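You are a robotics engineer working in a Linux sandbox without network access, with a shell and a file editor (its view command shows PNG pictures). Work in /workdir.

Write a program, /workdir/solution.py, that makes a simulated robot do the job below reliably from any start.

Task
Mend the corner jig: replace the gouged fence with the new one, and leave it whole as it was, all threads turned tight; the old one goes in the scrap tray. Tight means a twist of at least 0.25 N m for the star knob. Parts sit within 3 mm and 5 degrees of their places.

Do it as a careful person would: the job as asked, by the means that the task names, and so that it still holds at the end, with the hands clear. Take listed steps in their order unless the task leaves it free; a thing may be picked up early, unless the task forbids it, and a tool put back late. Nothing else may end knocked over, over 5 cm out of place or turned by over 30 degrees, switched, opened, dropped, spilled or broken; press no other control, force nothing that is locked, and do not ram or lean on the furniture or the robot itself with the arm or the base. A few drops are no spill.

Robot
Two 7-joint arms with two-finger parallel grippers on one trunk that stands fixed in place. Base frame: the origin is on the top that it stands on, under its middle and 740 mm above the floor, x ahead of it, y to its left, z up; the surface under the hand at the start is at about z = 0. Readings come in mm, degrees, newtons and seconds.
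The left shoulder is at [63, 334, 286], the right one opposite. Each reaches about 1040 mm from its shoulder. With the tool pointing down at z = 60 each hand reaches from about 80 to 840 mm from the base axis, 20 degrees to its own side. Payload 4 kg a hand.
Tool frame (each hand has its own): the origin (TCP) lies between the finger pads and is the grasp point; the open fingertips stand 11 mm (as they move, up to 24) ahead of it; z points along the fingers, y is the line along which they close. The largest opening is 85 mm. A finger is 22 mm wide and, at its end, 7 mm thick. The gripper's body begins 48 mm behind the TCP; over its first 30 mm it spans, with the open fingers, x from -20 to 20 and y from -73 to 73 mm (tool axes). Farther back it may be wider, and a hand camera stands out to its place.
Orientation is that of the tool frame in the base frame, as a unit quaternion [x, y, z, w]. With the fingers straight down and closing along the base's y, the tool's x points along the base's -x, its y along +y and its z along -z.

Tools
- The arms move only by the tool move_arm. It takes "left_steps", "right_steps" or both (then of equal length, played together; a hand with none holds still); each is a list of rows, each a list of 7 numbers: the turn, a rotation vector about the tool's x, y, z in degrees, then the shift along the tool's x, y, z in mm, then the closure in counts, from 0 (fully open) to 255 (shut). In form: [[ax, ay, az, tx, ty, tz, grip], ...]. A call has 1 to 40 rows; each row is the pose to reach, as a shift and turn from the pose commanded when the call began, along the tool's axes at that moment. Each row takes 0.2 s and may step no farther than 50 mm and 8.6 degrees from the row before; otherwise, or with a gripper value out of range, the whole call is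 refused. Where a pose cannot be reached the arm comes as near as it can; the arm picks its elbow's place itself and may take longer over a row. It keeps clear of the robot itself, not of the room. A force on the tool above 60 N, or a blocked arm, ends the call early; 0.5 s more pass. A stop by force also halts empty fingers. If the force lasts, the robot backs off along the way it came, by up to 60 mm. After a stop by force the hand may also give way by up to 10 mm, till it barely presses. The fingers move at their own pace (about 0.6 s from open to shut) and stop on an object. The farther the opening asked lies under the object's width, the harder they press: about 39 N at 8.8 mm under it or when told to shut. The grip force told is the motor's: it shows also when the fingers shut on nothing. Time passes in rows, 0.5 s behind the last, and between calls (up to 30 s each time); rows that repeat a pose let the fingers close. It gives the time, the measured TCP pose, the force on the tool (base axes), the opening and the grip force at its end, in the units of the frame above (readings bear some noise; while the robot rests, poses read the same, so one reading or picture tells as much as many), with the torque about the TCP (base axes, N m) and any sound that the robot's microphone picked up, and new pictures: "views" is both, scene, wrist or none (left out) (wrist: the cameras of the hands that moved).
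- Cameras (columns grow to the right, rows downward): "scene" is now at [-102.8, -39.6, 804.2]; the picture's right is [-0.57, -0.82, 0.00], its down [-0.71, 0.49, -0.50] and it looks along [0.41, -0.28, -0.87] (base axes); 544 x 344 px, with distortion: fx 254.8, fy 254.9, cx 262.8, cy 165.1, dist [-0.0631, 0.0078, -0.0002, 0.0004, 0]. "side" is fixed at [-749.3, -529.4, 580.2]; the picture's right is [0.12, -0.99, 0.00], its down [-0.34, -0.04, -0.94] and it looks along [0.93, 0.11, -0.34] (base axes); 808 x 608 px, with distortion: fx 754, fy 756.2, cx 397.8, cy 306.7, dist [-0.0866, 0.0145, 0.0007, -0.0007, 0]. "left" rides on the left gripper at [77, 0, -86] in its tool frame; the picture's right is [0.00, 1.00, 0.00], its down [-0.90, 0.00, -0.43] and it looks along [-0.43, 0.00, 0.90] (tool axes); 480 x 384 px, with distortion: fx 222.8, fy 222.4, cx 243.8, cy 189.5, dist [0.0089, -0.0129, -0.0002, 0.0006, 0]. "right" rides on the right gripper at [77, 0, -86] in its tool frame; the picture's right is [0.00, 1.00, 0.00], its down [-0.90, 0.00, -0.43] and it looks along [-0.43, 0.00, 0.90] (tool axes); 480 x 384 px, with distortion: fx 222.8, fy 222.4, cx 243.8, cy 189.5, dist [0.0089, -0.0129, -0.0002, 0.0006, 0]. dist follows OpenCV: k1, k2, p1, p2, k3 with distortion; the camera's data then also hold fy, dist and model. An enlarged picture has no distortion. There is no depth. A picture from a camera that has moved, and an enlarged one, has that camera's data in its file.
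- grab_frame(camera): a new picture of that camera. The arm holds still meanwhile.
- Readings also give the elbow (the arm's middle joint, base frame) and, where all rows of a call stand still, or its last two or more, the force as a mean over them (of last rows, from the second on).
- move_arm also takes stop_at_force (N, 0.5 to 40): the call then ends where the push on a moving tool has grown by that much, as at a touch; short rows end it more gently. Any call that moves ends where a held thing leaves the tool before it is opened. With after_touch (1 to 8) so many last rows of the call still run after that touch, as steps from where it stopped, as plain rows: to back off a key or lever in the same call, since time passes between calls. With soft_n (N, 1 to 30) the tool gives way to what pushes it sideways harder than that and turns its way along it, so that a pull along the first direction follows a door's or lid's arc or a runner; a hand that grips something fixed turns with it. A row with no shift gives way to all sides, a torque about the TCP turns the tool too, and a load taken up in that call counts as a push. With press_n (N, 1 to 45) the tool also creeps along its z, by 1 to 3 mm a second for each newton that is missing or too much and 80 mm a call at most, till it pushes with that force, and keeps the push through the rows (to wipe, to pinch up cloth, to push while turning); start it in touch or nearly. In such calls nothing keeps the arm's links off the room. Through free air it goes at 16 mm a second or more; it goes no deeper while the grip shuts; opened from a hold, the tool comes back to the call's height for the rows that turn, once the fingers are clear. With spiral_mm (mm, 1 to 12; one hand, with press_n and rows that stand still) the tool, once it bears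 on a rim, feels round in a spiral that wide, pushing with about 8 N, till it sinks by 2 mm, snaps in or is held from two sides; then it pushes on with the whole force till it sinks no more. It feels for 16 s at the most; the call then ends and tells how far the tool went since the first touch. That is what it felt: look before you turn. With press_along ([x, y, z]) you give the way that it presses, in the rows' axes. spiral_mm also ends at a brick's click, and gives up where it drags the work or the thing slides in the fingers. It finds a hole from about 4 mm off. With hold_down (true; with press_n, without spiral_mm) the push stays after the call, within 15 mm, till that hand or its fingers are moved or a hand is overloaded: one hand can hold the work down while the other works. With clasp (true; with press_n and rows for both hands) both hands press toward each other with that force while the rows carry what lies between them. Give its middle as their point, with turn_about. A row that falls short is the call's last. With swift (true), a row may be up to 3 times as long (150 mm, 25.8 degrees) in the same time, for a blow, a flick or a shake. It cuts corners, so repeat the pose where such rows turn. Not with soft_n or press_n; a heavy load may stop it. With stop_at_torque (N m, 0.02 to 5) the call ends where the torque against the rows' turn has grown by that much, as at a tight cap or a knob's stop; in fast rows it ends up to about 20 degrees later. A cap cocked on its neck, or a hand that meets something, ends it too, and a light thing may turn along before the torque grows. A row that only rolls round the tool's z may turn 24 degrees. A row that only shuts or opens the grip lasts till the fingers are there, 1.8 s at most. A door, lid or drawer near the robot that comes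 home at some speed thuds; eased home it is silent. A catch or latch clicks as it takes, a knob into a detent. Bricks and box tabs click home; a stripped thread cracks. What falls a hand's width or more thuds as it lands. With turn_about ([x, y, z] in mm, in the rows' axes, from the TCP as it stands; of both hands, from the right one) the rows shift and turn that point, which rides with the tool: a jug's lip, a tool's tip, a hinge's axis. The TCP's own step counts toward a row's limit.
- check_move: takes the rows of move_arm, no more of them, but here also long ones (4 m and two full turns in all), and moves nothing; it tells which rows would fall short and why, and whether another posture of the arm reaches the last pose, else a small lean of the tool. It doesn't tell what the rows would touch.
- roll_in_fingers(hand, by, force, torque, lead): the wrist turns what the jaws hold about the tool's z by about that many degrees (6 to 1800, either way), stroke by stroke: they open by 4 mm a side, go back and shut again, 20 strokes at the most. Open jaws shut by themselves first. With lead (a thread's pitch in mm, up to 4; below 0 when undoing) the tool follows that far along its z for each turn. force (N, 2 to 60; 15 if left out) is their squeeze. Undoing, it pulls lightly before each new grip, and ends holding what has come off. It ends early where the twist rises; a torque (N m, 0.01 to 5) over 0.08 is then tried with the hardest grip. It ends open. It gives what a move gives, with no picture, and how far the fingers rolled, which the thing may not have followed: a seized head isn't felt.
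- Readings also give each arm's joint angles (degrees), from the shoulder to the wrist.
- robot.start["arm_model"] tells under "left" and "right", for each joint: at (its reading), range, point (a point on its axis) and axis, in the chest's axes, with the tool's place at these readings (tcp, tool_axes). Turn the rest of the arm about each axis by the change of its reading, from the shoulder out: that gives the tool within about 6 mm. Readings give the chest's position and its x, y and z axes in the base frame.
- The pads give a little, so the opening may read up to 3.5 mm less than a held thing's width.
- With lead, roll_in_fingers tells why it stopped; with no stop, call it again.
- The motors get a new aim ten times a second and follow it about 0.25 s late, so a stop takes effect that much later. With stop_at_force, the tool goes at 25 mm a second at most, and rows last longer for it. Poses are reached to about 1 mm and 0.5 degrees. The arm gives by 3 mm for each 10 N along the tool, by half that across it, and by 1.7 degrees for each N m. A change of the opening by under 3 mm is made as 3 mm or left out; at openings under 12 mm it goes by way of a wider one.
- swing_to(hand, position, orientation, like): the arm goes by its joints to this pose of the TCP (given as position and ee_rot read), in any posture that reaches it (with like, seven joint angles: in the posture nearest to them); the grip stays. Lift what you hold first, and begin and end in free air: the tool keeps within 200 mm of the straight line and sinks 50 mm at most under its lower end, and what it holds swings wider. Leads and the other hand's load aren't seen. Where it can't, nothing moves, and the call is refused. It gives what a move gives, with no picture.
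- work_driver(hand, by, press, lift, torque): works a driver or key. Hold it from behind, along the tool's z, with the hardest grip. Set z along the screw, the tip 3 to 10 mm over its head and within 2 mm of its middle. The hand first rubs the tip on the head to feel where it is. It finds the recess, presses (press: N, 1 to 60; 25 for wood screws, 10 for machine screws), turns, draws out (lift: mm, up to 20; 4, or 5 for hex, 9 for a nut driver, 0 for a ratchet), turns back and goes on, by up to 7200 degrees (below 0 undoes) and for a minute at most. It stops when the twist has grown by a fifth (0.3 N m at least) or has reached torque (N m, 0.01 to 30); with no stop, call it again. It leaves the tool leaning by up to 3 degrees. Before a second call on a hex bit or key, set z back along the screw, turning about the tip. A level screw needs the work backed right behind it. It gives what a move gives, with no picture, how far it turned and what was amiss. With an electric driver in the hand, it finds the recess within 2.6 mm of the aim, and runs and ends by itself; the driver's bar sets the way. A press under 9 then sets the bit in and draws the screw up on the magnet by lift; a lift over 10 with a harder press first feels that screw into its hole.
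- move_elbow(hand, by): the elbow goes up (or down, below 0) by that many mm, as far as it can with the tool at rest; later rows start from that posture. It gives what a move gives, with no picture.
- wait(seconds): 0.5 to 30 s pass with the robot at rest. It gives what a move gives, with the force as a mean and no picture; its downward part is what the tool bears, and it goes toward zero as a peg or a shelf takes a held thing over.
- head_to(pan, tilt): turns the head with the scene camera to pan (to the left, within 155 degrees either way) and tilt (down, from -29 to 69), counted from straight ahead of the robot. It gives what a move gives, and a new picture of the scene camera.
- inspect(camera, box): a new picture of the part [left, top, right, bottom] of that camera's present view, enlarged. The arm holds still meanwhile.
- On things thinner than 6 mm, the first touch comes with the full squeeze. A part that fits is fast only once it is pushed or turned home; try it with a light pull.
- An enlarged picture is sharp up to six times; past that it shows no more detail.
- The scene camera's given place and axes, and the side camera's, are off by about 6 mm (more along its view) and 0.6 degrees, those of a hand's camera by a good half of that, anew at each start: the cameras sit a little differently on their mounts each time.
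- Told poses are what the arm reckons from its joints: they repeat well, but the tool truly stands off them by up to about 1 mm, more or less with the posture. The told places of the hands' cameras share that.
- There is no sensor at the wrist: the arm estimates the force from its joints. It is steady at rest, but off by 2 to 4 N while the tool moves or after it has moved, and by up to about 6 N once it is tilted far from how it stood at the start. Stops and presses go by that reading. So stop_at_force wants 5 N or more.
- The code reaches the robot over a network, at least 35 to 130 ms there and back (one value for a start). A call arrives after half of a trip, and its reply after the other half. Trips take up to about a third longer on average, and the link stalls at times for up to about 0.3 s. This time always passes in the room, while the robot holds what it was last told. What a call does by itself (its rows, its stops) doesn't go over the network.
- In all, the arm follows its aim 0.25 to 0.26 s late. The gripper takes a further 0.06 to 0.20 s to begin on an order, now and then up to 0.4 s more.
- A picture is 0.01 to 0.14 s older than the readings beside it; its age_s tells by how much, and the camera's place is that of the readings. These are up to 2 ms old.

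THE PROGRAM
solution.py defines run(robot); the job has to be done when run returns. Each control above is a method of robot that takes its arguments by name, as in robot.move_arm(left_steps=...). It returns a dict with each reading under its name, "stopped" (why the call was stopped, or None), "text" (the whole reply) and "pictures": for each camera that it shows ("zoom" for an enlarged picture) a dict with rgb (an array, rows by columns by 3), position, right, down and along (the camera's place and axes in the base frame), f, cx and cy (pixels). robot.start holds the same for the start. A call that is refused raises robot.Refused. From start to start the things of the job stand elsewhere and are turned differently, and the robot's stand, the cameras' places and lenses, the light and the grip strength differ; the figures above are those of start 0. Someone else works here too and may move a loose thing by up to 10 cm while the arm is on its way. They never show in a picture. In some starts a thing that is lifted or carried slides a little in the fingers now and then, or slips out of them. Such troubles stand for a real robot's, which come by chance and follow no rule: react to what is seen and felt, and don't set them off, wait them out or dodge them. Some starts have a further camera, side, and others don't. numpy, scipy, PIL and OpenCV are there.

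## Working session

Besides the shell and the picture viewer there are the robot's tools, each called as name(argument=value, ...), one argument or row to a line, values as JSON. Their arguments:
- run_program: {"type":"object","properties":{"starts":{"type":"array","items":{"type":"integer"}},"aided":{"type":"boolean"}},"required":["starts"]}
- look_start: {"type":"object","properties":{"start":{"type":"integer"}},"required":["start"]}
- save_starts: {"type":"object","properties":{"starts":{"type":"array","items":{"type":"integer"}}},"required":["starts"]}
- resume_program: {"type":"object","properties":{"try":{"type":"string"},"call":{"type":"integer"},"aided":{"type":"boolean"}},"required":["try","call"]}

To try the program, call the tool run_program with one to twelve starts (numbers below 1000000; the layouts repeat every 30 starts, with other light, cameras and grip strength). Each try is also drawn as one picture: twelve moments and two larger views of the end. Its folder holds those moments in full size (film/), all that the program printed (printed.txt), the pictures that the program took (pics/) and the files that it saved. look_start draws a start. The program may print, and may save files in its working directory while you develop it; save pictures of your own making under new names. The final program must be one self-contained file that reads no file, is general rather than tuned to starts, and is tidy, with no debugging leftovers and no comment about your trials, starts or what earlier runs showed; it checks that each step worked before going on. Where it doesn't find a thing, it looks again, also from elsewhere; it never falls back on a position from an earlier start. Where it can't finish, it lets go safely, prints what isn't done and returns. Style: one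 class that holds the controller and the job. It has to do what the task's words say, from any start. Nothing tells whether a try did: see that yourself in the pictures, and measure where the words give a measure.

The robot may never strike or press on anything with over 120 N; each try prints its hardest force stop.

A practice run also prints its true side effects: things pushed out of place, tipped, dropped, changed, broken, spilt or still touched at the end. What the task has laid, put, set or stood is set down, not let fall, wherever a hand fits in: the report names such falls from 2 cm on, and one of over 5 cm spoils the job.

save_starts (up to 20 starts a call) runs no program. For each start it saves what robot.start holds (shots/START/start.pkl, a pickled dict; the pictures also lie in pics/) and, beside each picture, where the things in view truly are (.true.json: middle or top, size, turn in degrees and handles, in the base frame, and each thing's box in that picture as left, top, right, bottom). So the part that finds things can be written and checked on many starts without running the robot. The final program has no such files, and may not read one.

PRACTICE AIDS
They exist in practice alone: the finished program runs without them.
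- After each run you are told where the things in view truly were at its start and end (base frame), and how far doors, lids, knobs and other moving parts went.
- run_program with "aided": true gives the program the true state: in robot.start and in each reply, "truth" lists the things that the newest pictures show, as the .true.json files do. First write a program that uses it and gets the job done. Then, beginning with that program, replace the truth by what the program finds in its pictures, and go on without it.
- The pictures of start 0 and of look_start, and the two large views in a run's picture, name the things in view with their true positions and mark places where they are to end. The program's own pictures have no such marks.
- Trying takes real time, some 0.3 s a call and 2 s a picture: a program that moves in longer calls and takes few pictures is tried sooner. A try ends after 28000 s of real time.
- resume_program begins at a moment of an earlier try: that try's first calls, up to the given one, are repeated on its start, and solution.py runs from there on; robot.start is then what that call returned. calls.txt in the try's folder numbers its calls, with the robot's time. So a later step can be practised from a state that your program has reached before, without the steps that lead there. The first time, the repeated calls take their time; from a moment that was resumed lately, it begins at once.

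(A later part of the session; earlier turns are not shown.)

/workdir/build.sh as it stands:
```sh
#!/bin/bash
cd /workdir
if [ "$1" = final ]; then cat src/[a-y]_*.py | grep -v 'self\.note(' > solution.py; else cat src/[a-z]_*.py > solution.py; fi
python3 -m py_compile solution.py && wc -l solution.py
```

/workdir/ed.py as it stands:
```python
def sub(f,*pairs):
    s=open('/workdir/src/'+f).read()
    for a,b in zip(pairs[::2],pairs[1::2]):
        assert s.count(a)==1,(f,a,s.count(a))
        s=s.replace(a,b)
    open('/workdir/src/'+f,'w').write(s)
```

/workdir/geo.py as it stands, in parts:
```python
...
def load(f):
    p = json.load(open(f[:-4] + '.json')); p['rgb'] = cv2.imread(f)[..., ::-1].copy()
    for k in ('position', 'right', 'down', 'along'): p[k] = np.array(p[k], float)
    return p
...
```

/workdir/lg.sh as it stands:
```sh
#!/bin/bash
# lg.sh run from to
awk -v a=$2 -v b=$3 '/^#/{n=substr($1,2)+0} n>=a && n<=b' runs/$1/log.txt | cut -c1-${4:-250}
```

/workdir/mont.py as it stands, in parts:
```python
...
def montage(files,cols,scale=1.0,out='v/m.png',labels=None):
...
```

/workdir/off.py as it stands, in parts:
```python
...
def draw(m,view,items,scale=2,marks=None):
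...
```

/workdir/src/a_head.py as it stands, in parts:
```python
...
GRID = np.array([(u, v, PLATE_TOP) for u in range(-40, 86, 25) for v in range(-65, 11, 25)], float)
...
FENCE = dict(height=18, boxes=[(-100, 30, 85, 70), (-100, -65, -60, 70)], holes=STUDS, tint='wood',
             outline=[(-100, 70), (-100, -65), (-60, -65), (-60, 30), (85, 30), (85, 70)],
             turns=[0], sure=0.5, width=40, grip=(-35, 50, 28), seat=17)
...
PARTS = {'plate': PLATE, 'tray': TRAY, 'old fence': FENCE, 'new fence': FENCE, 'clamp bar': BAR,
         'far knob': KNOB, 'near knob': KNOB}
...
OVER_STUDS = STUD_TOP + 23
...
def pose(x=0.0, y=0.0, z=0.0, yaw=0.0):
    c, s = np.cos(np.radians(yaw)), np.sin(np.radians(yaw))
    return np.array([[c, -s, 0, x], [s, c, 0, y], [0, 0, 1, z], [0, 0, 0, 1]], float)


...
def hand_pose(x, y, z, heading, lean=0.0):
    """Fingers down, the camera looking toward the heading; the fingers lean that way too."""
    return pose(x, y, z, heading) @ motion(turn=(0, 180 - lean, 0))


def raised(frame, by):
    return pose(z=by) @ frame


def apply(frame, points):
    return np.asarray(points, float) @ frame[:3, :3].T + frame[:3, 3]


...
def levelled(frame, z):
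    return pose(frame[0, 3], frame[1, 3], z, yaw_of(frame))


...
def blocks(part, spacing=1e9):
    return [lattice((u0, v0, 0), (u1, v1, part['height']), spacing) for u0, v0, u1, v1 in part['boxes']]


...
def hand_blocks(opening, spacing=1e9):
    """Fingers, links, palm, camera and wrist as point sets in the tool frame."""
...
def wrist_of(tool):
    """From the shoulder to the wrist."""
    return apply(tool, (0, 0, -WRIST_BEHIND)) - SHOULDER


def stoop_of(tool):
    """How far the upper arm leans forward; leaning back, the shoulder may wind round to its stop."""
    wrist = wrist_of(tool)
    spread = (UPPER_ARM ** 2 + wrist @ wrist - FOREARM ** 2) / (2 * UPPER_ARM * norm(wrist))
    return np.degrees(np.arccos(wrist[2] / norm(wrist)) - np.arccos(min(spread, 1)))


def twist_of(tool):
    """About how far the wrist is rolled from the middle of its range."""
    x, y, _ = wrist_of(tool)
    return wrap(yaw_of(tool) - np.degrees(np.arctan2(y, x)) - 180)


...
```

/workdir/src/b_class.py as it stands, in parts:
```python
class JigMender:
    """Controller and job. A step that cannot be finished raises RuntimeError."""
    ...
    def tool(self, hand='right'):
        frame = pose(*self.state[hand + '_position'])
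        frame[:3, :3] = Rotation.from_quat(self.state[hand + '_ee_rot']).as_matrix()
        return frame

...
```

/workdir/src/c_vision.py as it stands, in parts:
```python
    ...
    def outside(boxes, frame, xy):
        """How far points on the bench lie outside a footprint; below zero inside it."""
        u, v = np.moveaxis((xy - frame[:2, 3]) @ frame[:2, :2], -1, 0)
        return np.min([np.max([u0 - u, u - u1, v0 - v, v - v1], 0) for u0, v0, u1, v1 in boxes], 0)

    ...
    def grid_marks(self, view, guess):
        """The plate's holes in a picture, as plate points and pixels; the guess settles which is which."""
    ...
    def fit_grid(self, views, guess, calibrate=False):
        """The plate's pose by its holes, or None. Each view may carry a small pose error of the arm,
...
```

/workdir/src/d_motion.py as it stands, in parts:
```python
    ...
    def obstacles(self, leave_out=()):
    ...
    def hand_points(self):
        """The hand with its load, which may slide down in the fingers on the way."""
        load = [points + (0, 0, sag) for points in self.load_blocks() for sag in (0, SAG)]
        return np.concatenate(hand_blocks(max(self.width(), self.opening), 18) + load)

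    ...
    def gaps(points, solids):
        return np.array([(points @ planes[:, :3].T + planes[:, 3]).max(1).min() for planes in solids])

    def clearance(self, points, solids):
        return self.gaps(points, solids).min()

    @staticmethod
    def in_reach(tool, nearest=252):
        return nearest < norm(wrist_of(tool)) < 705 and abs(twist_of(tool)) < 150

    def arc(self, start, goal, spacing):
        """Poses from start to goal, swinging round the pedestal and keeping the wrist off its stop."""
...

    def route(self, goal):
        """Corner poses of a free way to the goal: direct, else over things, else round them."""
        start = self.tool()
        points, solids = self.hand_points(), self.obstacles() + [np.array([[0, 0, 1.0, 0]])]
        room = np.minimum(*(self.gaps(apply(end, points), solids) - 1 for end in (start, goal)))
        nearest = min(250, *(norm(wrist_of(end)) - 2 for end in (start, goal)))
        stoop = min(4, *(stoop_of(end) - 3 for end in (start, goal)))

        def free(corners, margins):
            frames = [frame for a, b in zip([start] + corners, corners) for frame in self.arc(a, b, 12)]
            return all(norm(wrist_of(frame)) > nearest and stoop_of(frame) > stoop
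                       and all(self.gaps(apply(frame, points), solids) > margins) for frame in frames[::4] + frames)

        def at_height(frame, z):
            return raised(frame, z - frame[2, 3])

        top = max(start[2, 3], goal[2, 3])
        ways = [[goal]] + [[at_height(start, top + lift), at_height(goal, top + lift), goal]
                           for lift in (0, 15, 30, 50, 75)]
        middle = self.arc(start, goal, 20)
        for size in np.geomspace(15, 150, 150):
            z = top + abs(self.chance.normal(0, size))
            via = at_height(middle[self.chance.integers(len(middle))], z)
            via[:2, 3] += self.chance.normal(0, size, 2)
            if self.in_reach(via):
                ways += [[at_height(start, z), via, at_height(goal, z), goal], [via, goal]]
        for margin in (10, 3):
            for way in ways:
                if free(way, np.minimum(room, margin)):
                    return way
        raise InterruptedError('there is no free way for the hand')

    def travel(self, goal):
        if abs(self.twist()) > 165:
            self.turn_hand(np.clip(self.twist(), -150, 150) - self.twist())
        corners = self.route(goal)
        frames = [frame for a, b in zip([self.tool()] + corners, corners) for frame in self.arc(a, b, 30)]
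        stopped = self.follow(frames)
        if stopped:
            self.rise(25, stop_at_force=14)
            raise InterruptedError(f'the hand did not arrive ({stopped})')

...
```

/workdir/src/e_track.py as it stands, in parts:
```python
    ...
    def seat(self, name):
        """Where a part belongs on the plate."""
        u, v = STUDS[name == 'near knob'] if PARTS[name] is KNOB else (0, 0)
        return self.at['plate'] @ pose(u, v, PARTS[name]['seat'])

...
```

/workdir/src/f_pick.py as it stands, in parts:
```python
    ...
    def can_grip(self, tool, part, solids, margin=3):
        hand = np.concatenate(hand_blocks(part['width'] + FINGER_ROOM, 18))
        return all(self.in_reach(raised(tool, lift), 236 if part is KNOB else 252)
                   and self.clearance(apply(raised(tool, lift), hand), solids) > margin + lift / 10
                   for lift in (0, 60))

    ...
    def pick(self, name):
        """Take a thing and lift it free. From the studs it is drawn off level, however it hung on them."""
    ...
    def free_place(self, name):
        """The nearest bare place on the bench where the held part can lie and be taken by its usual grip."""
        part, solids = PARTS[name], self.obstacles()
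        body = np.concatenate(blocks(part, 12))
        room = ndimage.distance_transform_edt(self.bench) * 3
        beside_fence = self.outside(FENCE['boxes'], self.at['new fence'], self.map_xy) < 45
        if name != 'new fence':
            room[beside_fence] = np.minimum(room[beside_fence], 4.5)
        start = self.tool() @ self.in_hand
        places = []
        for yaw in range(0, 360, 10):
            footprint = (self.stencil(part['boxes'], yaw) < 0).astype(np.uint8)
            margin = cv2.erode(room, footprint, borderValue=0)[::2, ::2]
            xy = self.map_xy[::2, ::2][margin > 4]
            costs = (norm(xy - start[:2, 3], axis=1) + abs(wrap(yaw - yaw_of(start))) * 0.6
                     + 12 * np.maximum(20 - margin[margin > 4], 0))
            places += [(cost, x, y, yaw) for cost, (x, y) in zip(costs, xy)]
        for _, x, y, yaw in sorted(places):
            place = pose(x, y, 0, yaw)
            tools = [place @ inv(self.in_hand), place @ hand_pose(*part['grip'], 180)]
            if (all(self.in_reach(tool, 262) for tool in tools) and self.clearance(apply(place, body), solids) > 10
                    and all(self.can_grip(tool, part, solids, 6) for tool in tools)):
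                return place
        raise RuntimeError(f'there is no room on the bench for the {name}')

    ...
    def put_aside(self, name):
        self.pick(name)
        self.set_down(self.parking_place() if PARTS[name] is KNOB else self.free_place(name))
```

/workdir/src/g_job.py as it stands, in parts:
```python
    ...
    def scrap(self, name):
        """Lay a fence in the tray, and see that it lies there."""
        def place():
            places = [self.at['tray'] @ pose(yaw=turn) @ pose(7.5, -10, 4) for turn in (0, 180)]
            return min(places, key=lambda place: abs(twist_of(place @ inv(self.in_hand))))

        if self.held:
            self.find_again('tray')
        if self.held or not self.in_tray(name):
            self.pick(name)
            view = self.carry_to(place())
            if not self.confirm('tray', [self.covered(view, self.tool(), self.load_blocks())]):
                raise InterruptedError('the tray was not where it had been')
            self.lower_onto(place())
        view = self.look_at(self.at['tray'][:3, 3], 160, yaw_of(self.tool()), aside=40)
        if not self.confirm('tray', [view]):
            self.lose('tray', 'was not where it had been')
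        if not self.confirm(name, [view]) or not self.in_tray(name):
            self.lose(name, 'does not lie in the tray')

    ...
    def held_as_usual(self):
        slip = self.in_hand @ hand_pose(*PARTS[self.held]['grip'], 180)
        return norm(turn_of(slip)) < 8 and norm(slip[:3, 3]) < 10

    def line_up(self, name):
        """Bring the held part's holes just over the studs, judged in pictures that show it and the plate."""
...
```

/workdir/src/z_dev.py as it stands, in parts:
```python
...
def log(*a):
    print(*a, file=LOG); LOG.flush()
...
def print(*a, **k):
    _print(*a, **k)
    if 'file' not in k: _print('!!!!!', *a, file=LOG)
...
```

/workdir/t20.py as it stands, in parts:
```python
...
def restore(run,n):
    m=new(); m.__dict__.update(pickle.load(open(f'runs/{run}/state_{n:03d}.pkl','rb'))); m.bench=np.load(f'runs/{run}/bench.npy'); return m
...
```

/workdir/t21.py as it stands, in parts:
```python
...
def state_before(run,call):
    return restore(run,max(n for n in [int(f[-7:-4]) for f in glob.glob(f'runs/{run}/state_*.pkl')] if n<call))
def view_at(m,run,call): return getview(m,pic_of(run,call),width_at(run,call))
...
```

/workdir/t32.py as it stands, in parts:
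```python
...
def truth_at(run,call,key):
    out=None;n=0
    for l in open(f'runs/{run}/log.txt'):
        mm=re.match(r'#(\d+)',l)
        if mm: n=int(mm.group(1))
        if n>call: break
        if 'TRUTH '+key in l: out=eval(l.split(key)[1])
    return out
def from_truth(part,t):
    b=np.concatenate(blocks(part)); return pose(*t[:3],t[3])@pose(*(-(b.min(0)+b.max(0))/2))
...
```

```bash
cd /workdir && ./lg.sh 021_start23 271 345 200 | grep -v TRUTH | cut -c1-200
```

```text
#271 t447 move 3x [  0.2   0.4   0.1   1.    0.1  44.5 255. ] {'stop_at_force': 7} -> [ 580.6 -520.4   32.2] h134.8 l0.3 F [-0.3, 0.5, 1.3] w 40.1 J [-14  50  11  83 -17] stopped in row 3 (right hand)
#272 t448 move 1x [ 0.  0.  0.  0.  0.  0. 93.]  -> [ 580.5 -520.4   32.2] h134.8 l0.3 F [-0.3, 0.0, 1.5] w 54.1 J [-14  50  11  83 -17] 
#273 t449 move 2x [ -0.    0.    0.    0.2   0.  -39.8  93. ]  -> [ 579.7 -520.2   71.3] h134.8 l0.3 F [-0.4, 0.3, 0.7] w 54.1 J [-14  47  11  82 -17] 
#274 t450 move 4x [  0.   -0.3   0.   -9.7  39.3 -88.7  93. ]  -> [ 544.3 -541.   160.1] h134.7 l0.3 F [0.4, 0.5, 0.0] w 54.1 J [-16  37  12  83 -15] 
#275 grab_frame
   confirm tray centre [ 573.11 -569.2    17.5 ] [-45.14   0.  ] share 0.99 
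   confirm old fence centre [ 566.62 -572.85   13.  ] [-45.23   0.  ] share 1.00 
===== fit the new fence
#276 t452 move 1x [0. 0. 0. 0. 0. 0. 0.]  -> [ 544.7 -540.8  160.6] h134.8 l0.4 F [0.5, 0.4, 0.0] w 85.3 J [-16  37  12  82 -15] 
#277 t457 move 20x [   0.4   -0.2  -95.1 -468.6  -92.4  -48.2    0. ]  -> [ 279.5 -143.5  209. ] h-129.8 l0.3 F [0.7, 0.7, 1.1] w 85.3 J [ 22   5 -20 121   8] 
#278 t460 move 7x [   0.1   -0.3  -32.7  -28.1 -109.8  120.9    0. ]  -> [177.1 -93.2  88.4] h-97.4 l0.5 F [0.6, 0.6, 1.5] w 85.3 J [ 43  21 -24 136  -1] 
#279 grab_frame
   confirm new fence centre [ 126.22 -113.22    9.  ] [-97.48   0.  ] share 1.00 
#280 t461 move 2x [-0.3 -0.3  0.1  0.9 -0.2 30.4 91. ]  -> [177.3 -92.7  57.8] h-97.5 l0.5 F [-0.9, -0.1, 1.4] w 55.1 J [ 49  26 -18 138  -6] 
#281 t462 move 1x [ 0.  0.  0.  0.  0.  0. 91.]  -> [177.4 -92.5  58.3] h-97.5 l0.4 F [-0.8, 0.1, 1.3] w 55.1 J [ 50  26 -18 138  -6] 
#282 grab_frame
   confirm new fence centre [ 126.09 -112.95    9.  ] [-97.48   0.  ] share 1.00 
#283 t464 move 2x [-0.1  0.4 -0.1  0.5 -0.5 30.3 91. ] {'stop_at_force': 10} -> [177.2 -91.8  27.8] h-97.5 l0.1 F [-0.5, 0.8, 1.0] w 55.1 J [ 56  31 -10 140 -10] 
#284 t465 move 1x [  0.   0.   0.   0.   0.   0. 255.]  -> [177.  -91.8  27.9] h-97.4 l0.1 F [-0.5, 0.8, 1.7] w 40.1 J [ 56  31 -10 140 -10] 
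#285 t468 move 3x [ -0.    0.   -0.    0.1  -0.1 -44.  255. ] {'stop_at_force': 14} -> [177.1 -92.1  72.3] h-97.4 l0.2 F [-0.1, 1.0, -2.5] w 40.1 J [ 47  24 -21 137  -5] 
#286 t470 move 4x [ -0.   -0.2  -7.4  82.8  54.7   0.5 255. ]  -> [242.2 -16.6  71.7] h-90.2 l0.1 F [-1.5, 0.3, -0.1] w 40.1 J [ 42  32 -24 120   7] 
#287 grab_frame
   grip new fence centre [194.69 -43.82  52.81] [-90.31   0.4 ] share 0.99 [   0.13    0.22    0.25 -179.86    0.28]
#288 t472 move 1x [ -0.2   0.3  -0.2  -0.2  -0.3   0.  255. ]  -> [242.1 -16.7  72.4] h-89.7 l0.5 F [-1.4, 0.4, -0.1] w 40.1 J [ 42  32 -24 121   7] 
#289 t474 move 3x [  0.   -0.3   0.2  -0.5  -0.3  49.9 255. ] {'stop_at_force': 7} -> [241.8 -17.2  28.1] h-90.2 l0.4 F [-0.6, 1.0, 0.9] w 40.1 J [ 46  37 -19 122   3] stopped in row 3 (right hand): t
#290 t475 move 1x [ 0.  0.  0.  0.  0.  0. 93.]  -> [242.1 -17.4  27.9] h-90.2 l0.4 F [0.4, 0.8, 1.7] w 54.1 J [ 46  37 -19 122   3] 
#291 t477 move 3x [ -0.   -0.   -0.    0.2   0.1 -44.1  93. ]  -> [241.5 -17.   72.7] h-90.2 l0.5 F [-0.3, 1.3, 0.4] w 54.1 J [ 42  31 -24 121   7] 
#292 t478 move 1x [0. 0. 0. 0. 0. 0. 0.]  -> [241.9 -17.   71.7] h-90.2 l0.4 F [-0.6, 0.9, 0.3] w 85.3 J [ 42  32 -24 121   7] 
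#293 t479 move 1x [  0.1  -0.4   0.1  -0.2  -0.  -16.3   0. ]  -> [241.3 -17.8  89.2] h-90.2 l0.0 F [0.0, -0.1, -0.6] w 85.3 J [ 41  30 -26 119   8] 
#294 grab_frame
   confirm new fence centre [194.77 -44.28   9.  ] [-90.23   0.  ] share 1.00 
#295 t480 move 2x [ 0.   0.   0.1  0.8  1.1 31.2 91. ]  -> [242.3 -16.5  56.9] h-90.2 l0.1 F [-0.4, 0.4, 1.9] w 55.1 J [ 43  34 -22 121   6] 
#296 t481 move 1x [ 0.  0.  0.  0.  0.  0. 91.]  -> [242.3 -16.6  57.6] h-90.2 l0.2 F [-0.3, 0.4, 1.8] w 55.1 J [ 43  34 -22 121   6] 
#297 grab_frame
   confirm new fence centre [194.57 -44.09   9.  ] [-90.26   0.  ] share 1.00 
#298 t483 move 2x [ 0.   0.2  0.1 -0.3  0.1 29.6 91. ] {'stop_at_force': 10} -> [242.5 -17.3  27.2] h-90.2 l0.2 F [-0.2, 1.8, 0.8] w 55.1 J [ 46  38 -19 122   3] 
#299 t484 move 1x [  0.   0.   0.   0.   0.   0. 255.]  -> [243.2 -17.3  27.4] h-90.2 l0.2 F [-0.5, 2.1, 0.7] w 40.1 J [ 46  38 -19 122   3] 
#300 t487 move 3x [  0.    0.   -0.   -0.1   0.  -44.  255. ] {'stop_at_force': 14} -> [242.8 -17.6  71.6] h-90.2 l0.2 F [-0.4, 0.1, -1.4] w 40.1 J [ 42  32 -24 120   7] 
#301 t491 move 18x [  -0.1    0.2  -45.1 -310.   130.4  -30.5  255. ]  -> [ 371.6 -327.4  102.9] h-45.2 l0.4 F [-0.8, 0.9, 1.3] w 40.1 J [-31  26 -41 127 103] 
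#302 grab_frame
   grip new fence centre [ 357.34 -380.4    84.58] [-45.29   0.21] share 1.00 [  -0.1     0.03   -0.75 -179.88    0.2 ]
!!!!! there is no free way for the hand; trying again
!!!!! there is no free way for the hand; trying again
!!!!! there is no free way for the hand; trying again
!!!!! there is no free way for the hand; trying again
!!!!! there is no free way for the hand; trying again
!!!!! there is no free way for the hand; trying again
#303 t526 move 20x [  0.    0.5 -65.2 263.3 149.8 -32.  255. ]  -> [291.8 -35.2 134.7] h19.9 l0.5 F [-0.8, 0.6, 0.4] w 40.1 J [ 12  36 -58 113 111] 
#304 t528 move 3x [  0.1  -0.4  -0.1  -0.7  -0.3  62.8 255. ]  -> [292.  -35.   72.4] h20.4 l0.2 F [-0.4, 0.5, 0.3] w 40.1 J [ 18  41 -50 117 104] 
#305 grab_frame
   grip new fence centre [334.67 -69.96  54.35] [20.34  0.35] share 0.96 [  -0.24   -0.13   -0.83 -179.95    0.21]
#306 t529 move 1x [ -0.    0.4   0.4  -0.1  -0.1   0.  255. ]  -> [292.1 -34.9  71.9] h19.9 l0.2 F [-0.5, 0.6, 0.3] w 40.1 J [ 18  41 -50 117 103] 
#307 t531 move 3x [  0.1   0.3  -0.1   0.   -0.4  50.3 255. ] {'stop_at_force': 7} -> [292.5 -35.   27.5] h19.9 l0.3 F [0.0, -0.8, 3.8] w 40.1 J [ 22  46 -43 119  98] stopped in row 3 (right hand): th
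#308 t532 move 1x [ 0.  0.  0.  0.  0.  0. 93.]  -> [292.6 -35.1  27.5] h19.9 l0.6 F [-0.3, -0.3, 0.8] w 54.1 J [ 21  46 -44 118  98] 
#309 t534 move 3x [ -0.   -0.   -0.    0.4   0.1 -44.5  93. ]  -> [292.8 -35.7  72.4] h19.9 l0.6 F [-1.0, 0.8, -0.3] w 54.1 J [ 17  42 -50 117 104] 
#310 t535 move 1x [0. 0. 0. 0. 0. 0. 0.]  -> [292.8 -35.7  72.2] h19.9 l0.5 F [-1.0, 0.7, -0.3] w 85.3 J [ 17  42 -50 117 104] 
#311 t539 move 20x [ -0.6  -0.3 138.5   0.2   0.6 -12.2   0. ]  -> [292.  -35.2  84.6] h-118.2 l0.3 F [0.1, 0.6, 0.9] w 85.3 J [ 41  29 -14 118  -1] 
#312 t541 move 6x [-0.2 -0.3 41.9  0.4  0.2 -3.4  0. ]  -> [292.1 -34.7  87.3] h-160.7 l0.3 F [-0.5, 1.3, -0.8] w 85.3 J [ 50  28  -2 117 -34] 
#313 grab_frame
   confirm new fence centre [334.66 -70.66   9.  ] [19.86  0.  ] share 1.00 
#314 t543 move 2x [ 0.2  0.2 -0.5  0.4  0.7 29.3 91. ]  -> [293.5 -35.2  58.3] h-159.9 l0.3 F [-0.7, 0.1, 1.1] w 55.1 J [ 50  32  -2 119 -34] 
#315 t544 move 1x [ 0.  0.  0.  0.  0.  0. 91.]  -> [293.4 -35.3  58.2] h-159.9 l0.2 F [-0.7, 0.0, 0.9] w 55.1 J [ 50  32  -2 119 -34] 
#316 grab_frame
   confirm new fence centre [334.68 -70.61   9.  ] [19.84  0.  ] share 0.99 
#317 t546 move 2x [ 0.2  0.   0.3 -0.7 -0.4 30.2 91. ] {'stop_at_force': 10} -> [292.6 -36.2  27.8] h-160.0 l0.3 F [-0.2, 0.6, 2.2] w 55.1 J [ 50  36  -2 120 -34] 
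#318 t547 move 4x [-0.2 -0.2  0.2  0.4 -0.8 -0.2 91. ]  -> [292.3 -34.4  28. ] h-160.5 l0.2 F [-0.8, 0.1, 1.0] w 55.1 J [ 51  36  -1 120 -34] 
#319 t548 move 4x [ 0.   0.1 -0.2  0.   0.5  0.  91. ]  -> [293.3 -34.6  28.2] h-160.1 l0.1 F [-0.7, 0.3, 0.8] w 55.1 J [ 50  36  -1 120 -34] 
#320 t550 move 4x [ 0.   0.   0.  -0.3  0.2  0.1 91. ]  -> [291.9 -35.2  28.2] h-160.2 l0.1 F [-1.1, 1.1, 0.7] w 55.1 J [ 51  36  -1 120 -34] 
#321 t551 move 4x [ 0.   0.  -0.   0.2  0.1  0.1 91. ]  -> [292.8 -35.5  28.1] h-160.2 l0.0 F [-0.9, 1.5, 0.8] w 55.1 J [ 50  36  -1 120 -34] 
#322 t553 move 1x [  0.   0.   0.   0.   0.   0. 255.]  -> [292.8 -35.7  28.2] h-160.2 l0.2 F [-0.3, 1.1, 0.5] w 40.1 J [ 50  36  -1 120 -34] 
#323 t555 move 3x [ -0.    0.   -0.   -0.1   0.1 -44.  255. ] {'stop_at_force': 14} -> [292.7 -35.6  72.3] h-160.2 l0.0 F [-0.1, 1.2, -2.0] w 40.1 J [ 50  30  -2 118 -33] 
#324 t564 move 20x [   0.    -0.    61.8  -19.5  275.5 -119.3  255. ]  -> [ 367.7 -301.9  190.3] h138.3 l0.3 F [-1.6, 1.0, -1.1] w 40.1 J [ 23   9  21 122 -42] 
#325 t566 move 5x [ -0.2  -0.2   3.4  20.5  16.6  87.3 255. ]  -> [ 371.8 -327.4  103.2] h134.7 l0.5 F [-0.7, 0.7, -0.1] w 40.1 J [ 17  21  22 128 -30] 
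#326 grab_frame
   grip new fence centre [ 357.89 -380.11   85.05] [-45.12   1.04] share 0.92 [-0.31 -0.46 -0.31 -0.17  1.47]
   miss [-0.15  0.5  20.72 -0.09  0.73 18.34] plate [ 361.72 -387.95    0.    -45.03    0.  ] creep [0.39 0.13 0.68]
#327 t568 move 1x [  0.2  -1.1  -0.    1.3  -0.   18.6 255. ] {'stop_at_force': 10} -> [ 372.6 -328.6   84.4] h134.7 l1.0 F [-0.1, 1.0, 0.5] w 40.1 J [ 14  24  19 129 -27] 
#328 t569 move 4x [ -0.2  -0.5  -0.   -0.2  -0.3  -0.2 255. ]  -> [ 373.4 -327.7   84.5] h134.7 l1.9 F [-0.2, 0.2, -0.5] w 40.1 J [ 14  24  19 128 -26] 
#329 t571 move 4x [  0.1   0.2  -0.   -0.1   0.5  -0.1 255. ]  -> [ 373.1 -328.    84.7] h134.6 l1.9 F [-0.8, 0.5, -0.2] w 40.1 J [ 14  24  19 128 -26] 
#330 t572 move 4x [  0.    0.1  -0.1  -0.1   0.2   0.  255. ]  -> [ 372.5 -328.5   85. ] h134.8 l1.6 F [-0.6, 0.9, -0.4] w 40.1 J [ 14  24  19 128 -27] 
#331 t574 move 4x [  0.1   0.    0.   -0.   -0.1   0.1 255. ]  -> [ 372.4 -328.4   85.3] h134.7 l1.6 F [-1.1, 1.1, -0.3] w 40.1 J [ 14  24  19 128 -27] 
#332 grab_frame
   grip new fence centre [ 357.2  -380.1    64.99] [-45.27   1.1 ] share 0.96 [-1.07 -0.37  0.94 -0.01  0.51]
   miss [-1.06  0.43 -1.09 -0.91  1.08  1.64] plate [ 361.67 -387.86    0.    -45.02    0.  ] creep [0.44 0.25 0.19]
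#333 t575 move 1x [  0.    1.1  -0.2   0.7  -0.5   0.2 255. ] {'stop_at_force': 10} -> [ 372.8 -328.4   84.6] h135.2 l0.5 F [-1.3, 1.1, -0.3] w 40.1 J [ 15  24  20 129 -27] 
#334 t577 move 4x [  0.1  -0.1   0.3   0.4  -0.2  -0.5 255. ]  -> [ 373.5 -328.6   85.3] h134.7 l0.5 F [-0.9, 1.1, 0.2] w 40.1 J [ 15  24  20 129 -27] 
#335 grab_frame
   grip new fence centre [ 359.3  -381.32   65.51] [-45.3   0.1] share 0.98 [-0.01 -0.29  0.72  0.02  0.53]
   miss [ 1.27 -0.67  0.72  1.43  0.08  0.53] plate [ 361.58 -388.14    0.    -45.02    0.  ] creep [0.49 0.07 0.27]
#336 t578 move 1x [ -0.   -0.   -0.2  -1.    0.4   0.4 255. ] {'stop_at_force': 10} -> [ 372.4 -328.2   84.7] h134.7 l0.5 F [-0.7, 1.3, 0.3] w 40.1 J [ 15  24  20 129 -27] 
#337 grab_frame
   grip new fence centre [ 357.52 -380.04   65.12] [-45.31   0.11] share 0.99 [-1.11 -0.43  0.5   0.03  0.52]
   miss [-0.44  0.33  0.22 -0.28  1.1   0.03] plate [ 361.51 -387.85    0.    -45.03    0.  ] creep [0.48 0.29 0.59]
#338 t580 move 1x [ -0.   -0.   -0.2   0.7  -0.3  -0.4 255. ] {'stop_at_force': 10} -> [ 373.4 -328.3   85.5] h135.2 l0.5 F [-1.4, 1.1, 0.1] w 40.1 J [ 15  24  20 129 -27] 
#339 t582 move 4x [ -0.2  -0.1   0.3  -0.1   0.4   0.4 255. ]  -> [ 372.7 -328.2   84.6] h134.8 l0.8 F [-1.0, 0.9, -0.5] w 40.1 J [ 15  24  20 129 -28] 
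#340 t583 move 4x [  0.2   0.1  -0.1   0.3  -0.   -0.3 255. ]  -> [ 373.4 -328.3   85.4] h134.8 l0.6 F [-1.0, 1.2, -1.2] w 40.1 J [ 15  24  20 129 -27] 
#341 t584 move 4x [ -0.1   0.   -0.   -0.    0.1   0.1 255. ]  -> [ 373.3 -329.1   84.8] h134.7 l0.3 F [-1.1, 1.5, -1.0] w 40.1 J [ 15  24  20 129 -28] 
#342 t586 move 4x [  0.   -0.1  -0.1  -0.1  -0.1  -0.1 255. ]  -> [ 373.4 -328.6   85.2] h134.8 l0.4 F [-1.1, 1.9, -0.8] w 40.1 J [ 15  24  20 129 -28] 
#343 grab_frame
   grip new fence centre [ 359.15 -381.11   65.69] [-45.17   0.13] share 0.98 [-0.34 -0.36  0.55 -0.    0.53]
   miss [ 1.18 -0.55  0.64  1.25 -0.18  0.25] plate [ 361.55 -387.86    0.    -45.04    0.  ] creep [0.28 0.39 0.56]
#344 t587 move 1x [ -0.1  -0.2  -0.1  -1.2   0.1  -0.1 255. ] {'stop_at_force': 10} -> [ 372.7 -328.1   85.1] h134.8 l0.8 F [-1.0, 1.9, -0.9] w 40.1 J [ 15  24  20 129 -27] 
#345 grab_frame
   grip new fence centre [ 357.94 -380.44   65.11] [-45.18   0.38] share 0.99 [-0.65 -0.17  0.89 -0.    0.46]
   miss [-0.43  0.49 -0.3  -0.35  0.86  0.68] plate [ 361.85 -388.21    0.    -45.04    0.  ] creep [ 0.59 -0.19  0.15]
```

```bash
cd /workdir && cat > t41.py <<'EOF'
from t32 import *
run='021_start23'
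ims=[]
for call in (302,):
    m=state_before(run,call); v=view_at(m,run,call)
    h,p=m.grid_marks(v,m.at['plate']); print(len(h), m.fit_grid([v],m.at['plate']) is not None)
    im=draw(m,v,[(GRID,m.at['plate'])],2,p); im[cv2.resize(v['clear'],None,fx=2,fy=2)<0.5]//=2
    ims.append(im)
b=np.load(f'runs/{run}/bench.npy')
im=np.uint8(np.dstack([b*120]*3))
for name,T in m.at.items():
    im[m.outside(PARTS[name]['boxes'],T,m.map_xy)<0]=(0,100+int(T[2,3])*2,200)
im[m.outside([(-210,-96,210,96)],m.leaflet,m.map_xy)<0]=(200,200,0)
ims.append(cv2.resize(cv2.resize(im[::-1],None,fx=2.1,fy=2.1),(960,768)))
montage(ims,2,0.7,'v/m.png')
EOF
rm -f v/m.png; python3 t41.py
```

```text
5 False
```

```bash
cd /workdir && cat t20.py; cat > t42.py <<'EOF'
from t32 import *
run='021_start23'
m=state_before(run,290)
m.at['new fence']=from_truth(FENCE,[194.77,-44.28,9,-90.23])
solids=m.obstacles(leave_out=['new fence'])
T=m.at['new fence']@hand_pose(*FENCE['grip'],180)
hand=np.concatenate(hand_blocks(55,18))
for lift in (0,60):
    t=raised(T,lift); print(twist_of(t),norm(wrist_of(t)),m.clearance(apply(t,hand),solids))
EOF
python3 t42.py
```

```text
from lay import *
def restore(run,n):
    m=new(); m.__dict__.update(pickle.load(open(f'runs/{run}/state_{n:03d}.pkl','rb'))); m.bench=np.load(f'runs/{run}/bench.npy'); return m
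if __name__=='__main__':
    m=restore('013_start9',89)
    for n,T in m.at.items(): print(n,six(T))
    print(six(m.leaflet))
    part=FENCE; solids=m.obstacles(leave_out=['new fence'])
    hand=np.concatenate(hand_blocks(part['width']+20,18))
    for c,g in m.grips(part):
        t=m.at['new fence']@g
        if m.in_reach(t):
            print(round(c),six(g),'wrist',[norm(wrist_of(raised(t,l))).round() for l in (0,60)],'tw',twist_of(t).round(),[ (round(m.clearance(apply(raised(t,l),hand),solids),1),int(np.argmin([m.clearance(apply(raised(t,l),hand),[s]) for s in solids]))) for l in (0,60)])
-150.00365761414446 365.9261349380425 70.87829156378712
-150.00365761414446 379.0540017341783 77.71640161656826
```

```bash
cd /workdir && cp -r src old/src_021 && python3 - <<'EOF'
from ed import sub
s=open('src/d_motion.py').read()
a=s.index("    def route(self, goal):"); b=s.index("    def travel(self, goal):")
new='''    def route(self, goal):
        """Corner poses of a free way from here to the goal: direct, else over things, else round them."""
        start = self.tool()
        points, solids = self.hand_points(), self.obstacles() + [np.array([[0, 0, 1.0, 0]])]
        room = np.minimum(*(self.gaps(apply(end, points), solids) - 1 for end in (start, goal)))
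        nearest = min(250, *(norm(wrist_of(end)) - 2 for end in (start, goal)))
        stoop = min(4, *(stoop_of(end) - 3 for end in (start, goal)))

        def free(*corners):
            frames = [frame for a, b in zip(corners, corners[1:]) for frame in self.arc(a, b, 12)]
            return all(norm(wrist_of(frame)) > nearest and stoop_of(frame) > stoop
                       and all(self.gaps(apply(frame, points), solids) > np.minimum(room, margin))
                       for frame in frames[::-4] + frames)

        def at_height(frame, z):
            return raised(frame, z - frame[2, 3])

        def extend(ways, via):
            nearby = sorted(ways, key=lambda way: norm(way[-1][:3, 3] - via[:3, 3]) + 60 * len(way))
            way = next((way + [via] for way in nearby[:4] if free(way[-1], via)), None)
            ways += [way] if way else []
            return way

        heights = max(start[2, 3], goal[2, 3]) + np.array([0, 15, 30, 50, 75, 120])
        middle = self.arc(start, goal, 20)
        for margin in (10, 3):
            for corners in [[]] + [[at_height(start, z), at_height(goal, z)] for z in heights[:-1]]:
                if free(start, *corners, goal):
                    return [start, *corners, goal]
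            trees = [[[end]] + [[end, at_height(end, z)] for z in heights if free(end, at_height(end, z))]
                     for end in (start, goal)]
            for size in np.geomspace(15, 150, 300):
                x, y, z, turn = self.chance.normal(0, size, 4)
                via = at_height(middle[self.chance.integers(len(middle))], heights[0] + abs(z))
                via = pose(x, y) @ via @ pose(yaw=turn / 2)
                if self.in_reach(via):
                    out, back = (extend(ways, via) for ways in trees)
                    if out and back:
                        return out + back[-2::-1]
        raise InterruptedError('there is no free way for the hand')

'''
open('src/d_motion.py','w').write(s[:a]+new+s[b:])
sub('d_motion.py','zip([self.tool()] + corners, corners) for frame in self.arc(a, b, 30)','zip(corners, corners[1:]) for frame in self.arc(a, b, 30)',
'''    def in_reach(tool, nearest=252):
        return nearest < norm(wrist_of(tool)) < 705 and abs(twist_of(tool)) < 150''','''    def in_reach(tool, nearest=252, twist=150):
        return nearest < norm(wrist_of(tool)) < 705 and abs(twist_of(tool)) < twist''')
sub('f_pick.py','''            if (all(self.in_reach(tool, 262) for tool in tools) and self.clearance(apply(place, body), solids) > 10
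                    and all(self.can_grip(tool, part, solids, 6) for tool in tools)):''','''            if (all(self.in_reach(tool, 262, 140) and self.can_grip(tool, part, solids, 6) for tool in tools)
                    and self.clearance(apply(place, body), solids) > 10):''')
EOF
cat > t43.py <<'EOF'
from t32 import *
s=open('old/src_021/d_motion.py').read(); a=s.index("    def route(self, goal):"); b=s.index("    def travel(self, goal):")
exec('class O(JigMender):\n'+s[a:b]); oldroute=O.route
def step_state(run,key):
    n=0
    for l in open(f'runs/{run}/log.txt'):
        mm=re.match(r'#(\d+)',l)
        if mm: n=int(mm.group(1))
        if l.startswith('=====') and key in l: return restore(run,n)
def settool(m,T,w): m.state=dict(right_position=T[:3,3],right_ee_rot=Rotation.from_matrix(T[:3,:3]).as_quat(),right_gripper_width=w)
if __name__=='__main__':
  rng=np.random.default_rng(1); R=[]
  for d in sorted(glob.glob('runs/021_*')):
    m=step_state(d[5:],'fit the new'); m.held='new fence'; m.opening=0
    room=ndimage.distance_transform_edt(m.bench)*3
    for k in range(8):
        m.in_hand=inv(hand_pose(*FENCE['grip'],180*(k%2)))
        over=levelled(m.seat('new fence'),OVER_STUDS)@inv(m.in_hand); solids=m.obstacles()
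        for _ in range(5000):
            P=pose(rng.uniform(100,600),rng.uniform(-400,150),0,rng.uniform(0,360)); T=P@inv(m.in_hand)
            body=apply(P,np.concatenate(blocks(FENCE,12)))
            if m.in_reach(T,262) and m.can_grip(T,FENCE,solids,6) and m.clearance(body,solids)>10 and T[1,3]-T[0,3]>-700: break
        a,b=over,raised(T,44)
        if k%4>1: a,b=b,a
        settool(m,a,40); out=[]
        for f in (oldroute,JigMender.route):
            t=time.time()
            try: w=f(m,b); w=[a]+w; r=(len(w),max(x[2,3] for x in w),sum(norm(x[:3,3]-y[:3,3]) for x,y in zip(w,w[1:])))
            except InterruptedError: r=(0,0,0)
            out.append((*r,time.time()-t))
        R.append(out)
        if max(o[3] for o in out)>1: print(d[5:],k,np.round(out,1).tolist(),flush=True)
  R=np.array(R); print('fail',(R[:,:,0]==0).sum(0),'of',len(R),R.mean(0))
EOF
timeout 570 python3 t43.py
```

```text
021_start10 3 [[0.0, 0.0, 0.0, 4.5], [8.0, 296.0, 730.1, 13.3]]
021_start10 4 [[5.0, 198.9, 682.7, 2.6], [5.0, 140.9, 531.2, 4.5]]
021_start10 6 [[0.0, 0.0, 0.0, 4.3], [8.0, 174.2, 640.9, 6.0]]
021_start10 7 [[5.0, 163.2, 540.4, 7.0], [5.0, 135.8, 447.6, 3.6]]
021_start11 0 [[0.0, 0.0, 0.0, 7.5], [0.0, 0.0, 0.0, 14.7]]
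021_start11 3 [[5.0, 136.6, 537.7, 1.6], [6.0, 158.9, 485.0, 3.5]]
021_start11 4 [[5.0, 138.4, 520.0, 1.7], [7.0, 123.1, 473.2, 2.4]]
021_start11 6 [[3.0, 284.9, 715.6, 2.0], [7.0, 331.8, 885.5, 5.6]]
021_start12 0 [[5.0, 140.1, 527.6, 1.9], [7.0, 223.0, 749.5, 3.8]]
021_start12 1 [[3.0, 272.9, 615.8, 3.2], [8.0, 265.4, 661.1, 6.9]]
021_start12 2 [[5.0, 214.4, 656.2, 2.2], [7.0, 119.3, 411.9, 3.1]]
021_start12 3 [[5.0, 198.4, 798.8, 3.4], [7.0, 141.0, 687.0, 2.7]]
021_start12 6 [[3.0, 265.1, 632.1, 2.0], [7.0, 148.7, 573.2, 5.9]]
021_start12 7 [[5.0, 168.0, 569.8, 3.5], [7.0, 223.7, 494.5, 5.6]]
021_start13 0 [[5.0, 353.3, 1042.1, 2.5], [0.0, 0.0, 0.0, 12.9]]
021_start13 1 [[5.0, 254.1, 655.1, 4.2], [6.0, 184.8, 442.2, 4.0]]
021_start13 2 [[5.0, 252.5, 948.0, 5.0], [7.0, 141.1, 674.8, 4.9]]
021_start13 4 [[0.0, 0.0, 0.0, 4.1], [8.0, 326.0, 783.2, 5.4]]
021_start13 5 [[0.0, 0.0, 0.0, 5.4], [7.0, 209.7, 588.8, 6.4]]
021_start13 6 [[5.0, 367.4, 1015.6, 2.6], [6.0, 186.5, 659.5, 6.2]]
021_start13 7 [[5.0, 208.9, 836.8, 5.0], [6.0, 192.8, 754.4, 7.0]]
021_start18 0 [[5.0, 140.1, 653.4, 2.4], [7.0, 169.3, 585.7, 6.5]]
021_start18 1 [[5.0, 192.9, 663.7, 2.3], [5.0, 133.7, 518.2, 3.4]]
021_start18 3 [[0.0, 0.0, 0.0, 4.7], [7.0, 175.3, 759.9, 17.6]]
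021_start18 5 [[5.0, 153.1, 425.9, 1.2], [6.0, 157.8, 371.7, 4.6]]
021_start18 6 [[5.0, 200.1, 748.5, 2.6], [7.0, 129.3, 579.7, 6.8]]
021_start19 0 [[5.0, 157.2, 577.6, 2.0], [6.0, 129.4, 467.7, 2.1]]
021_start19 1 [[5.0, 223.8, 794.3, 2.2], [7.0, 145.2, 579.9, 4.6]]
021_start19 3 [[0.0, 0.0, 0.0, 3.4], [0.0, 0.0, 0.0, 15.2]]
021_start19 4 [[0.0, 0.0, 0.0, 5.4], [6.0, 222.5, 865.3, 11.0]]
021_start19 7 [[5.0, 205.6, 747.7, 1.5], [7.0, 243.7, 692.4, 4.8]]
021_start2 1 [[5.0, 129.8, 510.8, 1.5], [6.0, 153.5, 468.2, 3.2]]
021_start2 3 [[5.0, 198.2, 775.5, 2.6], [8.0, 151.3, 597.4, 5.7]]
021_start2 4 [[0.0, 0.0, 0.0, 6.0], [8.0, 225.6, 848.1, 7.0]]
021_start2 5 [[5.0, 217.9, 875.1, 3.1], [7.0, 212.2, 720.3, 5.3]]
021_start2 6 [[5.0, 193.4, 633.7, 1.5], [7.0, 154.8, 468.9, 3.3]]
021_start20 0 [[5.0, 194.0, 831.4, 3.1], [6.0, 184.9, 620.6, 3.8]]
021_start20 2 [[3.0, 372.3, 859.3, 1.7], [7.0, 146.4, 529.9, 6.9]]
021_start20 3 [[5.0, 232.4, 883.9, 2.2], [7.0, 183.3, 699.7, 5.9]]
021_start20 5 [[0.0, 0.0, 0.0, 7.3], [8.0, 136.2, 576.5, 14.2]]
021_start20 6 [[5.0, 215.8, 790.8, 2.0], [7.0, 207.6, 600.8, 4.3]]
021_start20 7 [[0.0, 0.0, 0.0, 3.9], [6.0, 119.7, 589.6, 5.7]]
021_start21 0 [[5.0, 140.1, 592.5, 2.3], [6.0, 194.9, 558.0, 5.1]]
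021_start21 1 [[0.0, 0.0, 0.0, 6.6], [8.0, 416.3, 983.4, 15.7]]
021_start21 2 [[5.0, 169.4, 666.7, 3.0], [7.0, 229.2, 747.5, 4.6]]
021_start21 3 [[0.0, 0.0, 0.0, 5.8], [6.0, 235.2, 706.3, 5.1]]
021_start21 4 [[5.0, 205.7, 618.4, 1.4], [6.0, 147.0, 447.9, 2.6]]
021_start21 5 [[5.0, 197.3, 612.3, 0.9], [6.0, 141.3, 416.0, 4.1]]
021_start21 6 [[5.0, 139.4, 489.9, 1.1], [7.0, 170.1, 473.1, 3.5]]
021_start22 0 [[5.0, 353.3, 1068.7, 3.9], [7.0, 223.0, 937.8, 5.3]]
021_start22 1 [[5.0, 156.3, 511.0, 1.4], [6.0, 133.8, 427.9, 2.3]]
021_start22 2 [[5.0, 179.8, 614.7, 1.7], [6.0, 236.2, 576.1, 3.4]]
021_start22 3 [[5.0, 277.3, 957.1, 3.6], [8.0, 175.1, 711.7, 5.2]]
021_start22 5 [[5.0, 162.9, 750.1, 2.1], [9.0, 161.3, 723.1, 6.9]]
021_start22 6 [[5.0, 239.8, 826.4, 2.9], [8.0, 153.0, 600.0, 3.4]]
021_start22 7 [[5.0, 134.9, 623.7, 2.8], [8.0, 227.0, 701.5, 6.6]]
021_start23 0 [[0.0, 0.0, 0.0, 5.9], [6.0, 194.9, 589.1, 6.5]]
021_start23 1 [[0.0, 0.0, 0.0, 5.1], [7.0, 149.5, 510.5, 10.8]]
```

```bash
cd /workdir && python3 - <<'EOF'
from ed import sub
sub('d_motion.py','np.array([0, 15, 30, 50, 75, 120])','np.array([0, 15, 30, 50, 75, 120, 190, 270])','for z in heights[:-1]]','for z in heights[:5]]',
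'for frame in self.arc(a, b, 30)]','for frame in self.arc(a, b, 30) + [b]]')
sub('g_job.py','''        self.pick(name)
        if not self.held_as_usual():
            self.put_aside(name)
            self.pick(name)
        self.line_up(name)
''','''        self.pick(name)
        if not self.held_as_usual():
            self.put_aside(name)
            raise InterruptedError(f'the {name} had to be laid down for a better grip')
        self.line_up(name)
''')
EOF
./build.sh
```

```text
1296 solution.py
```

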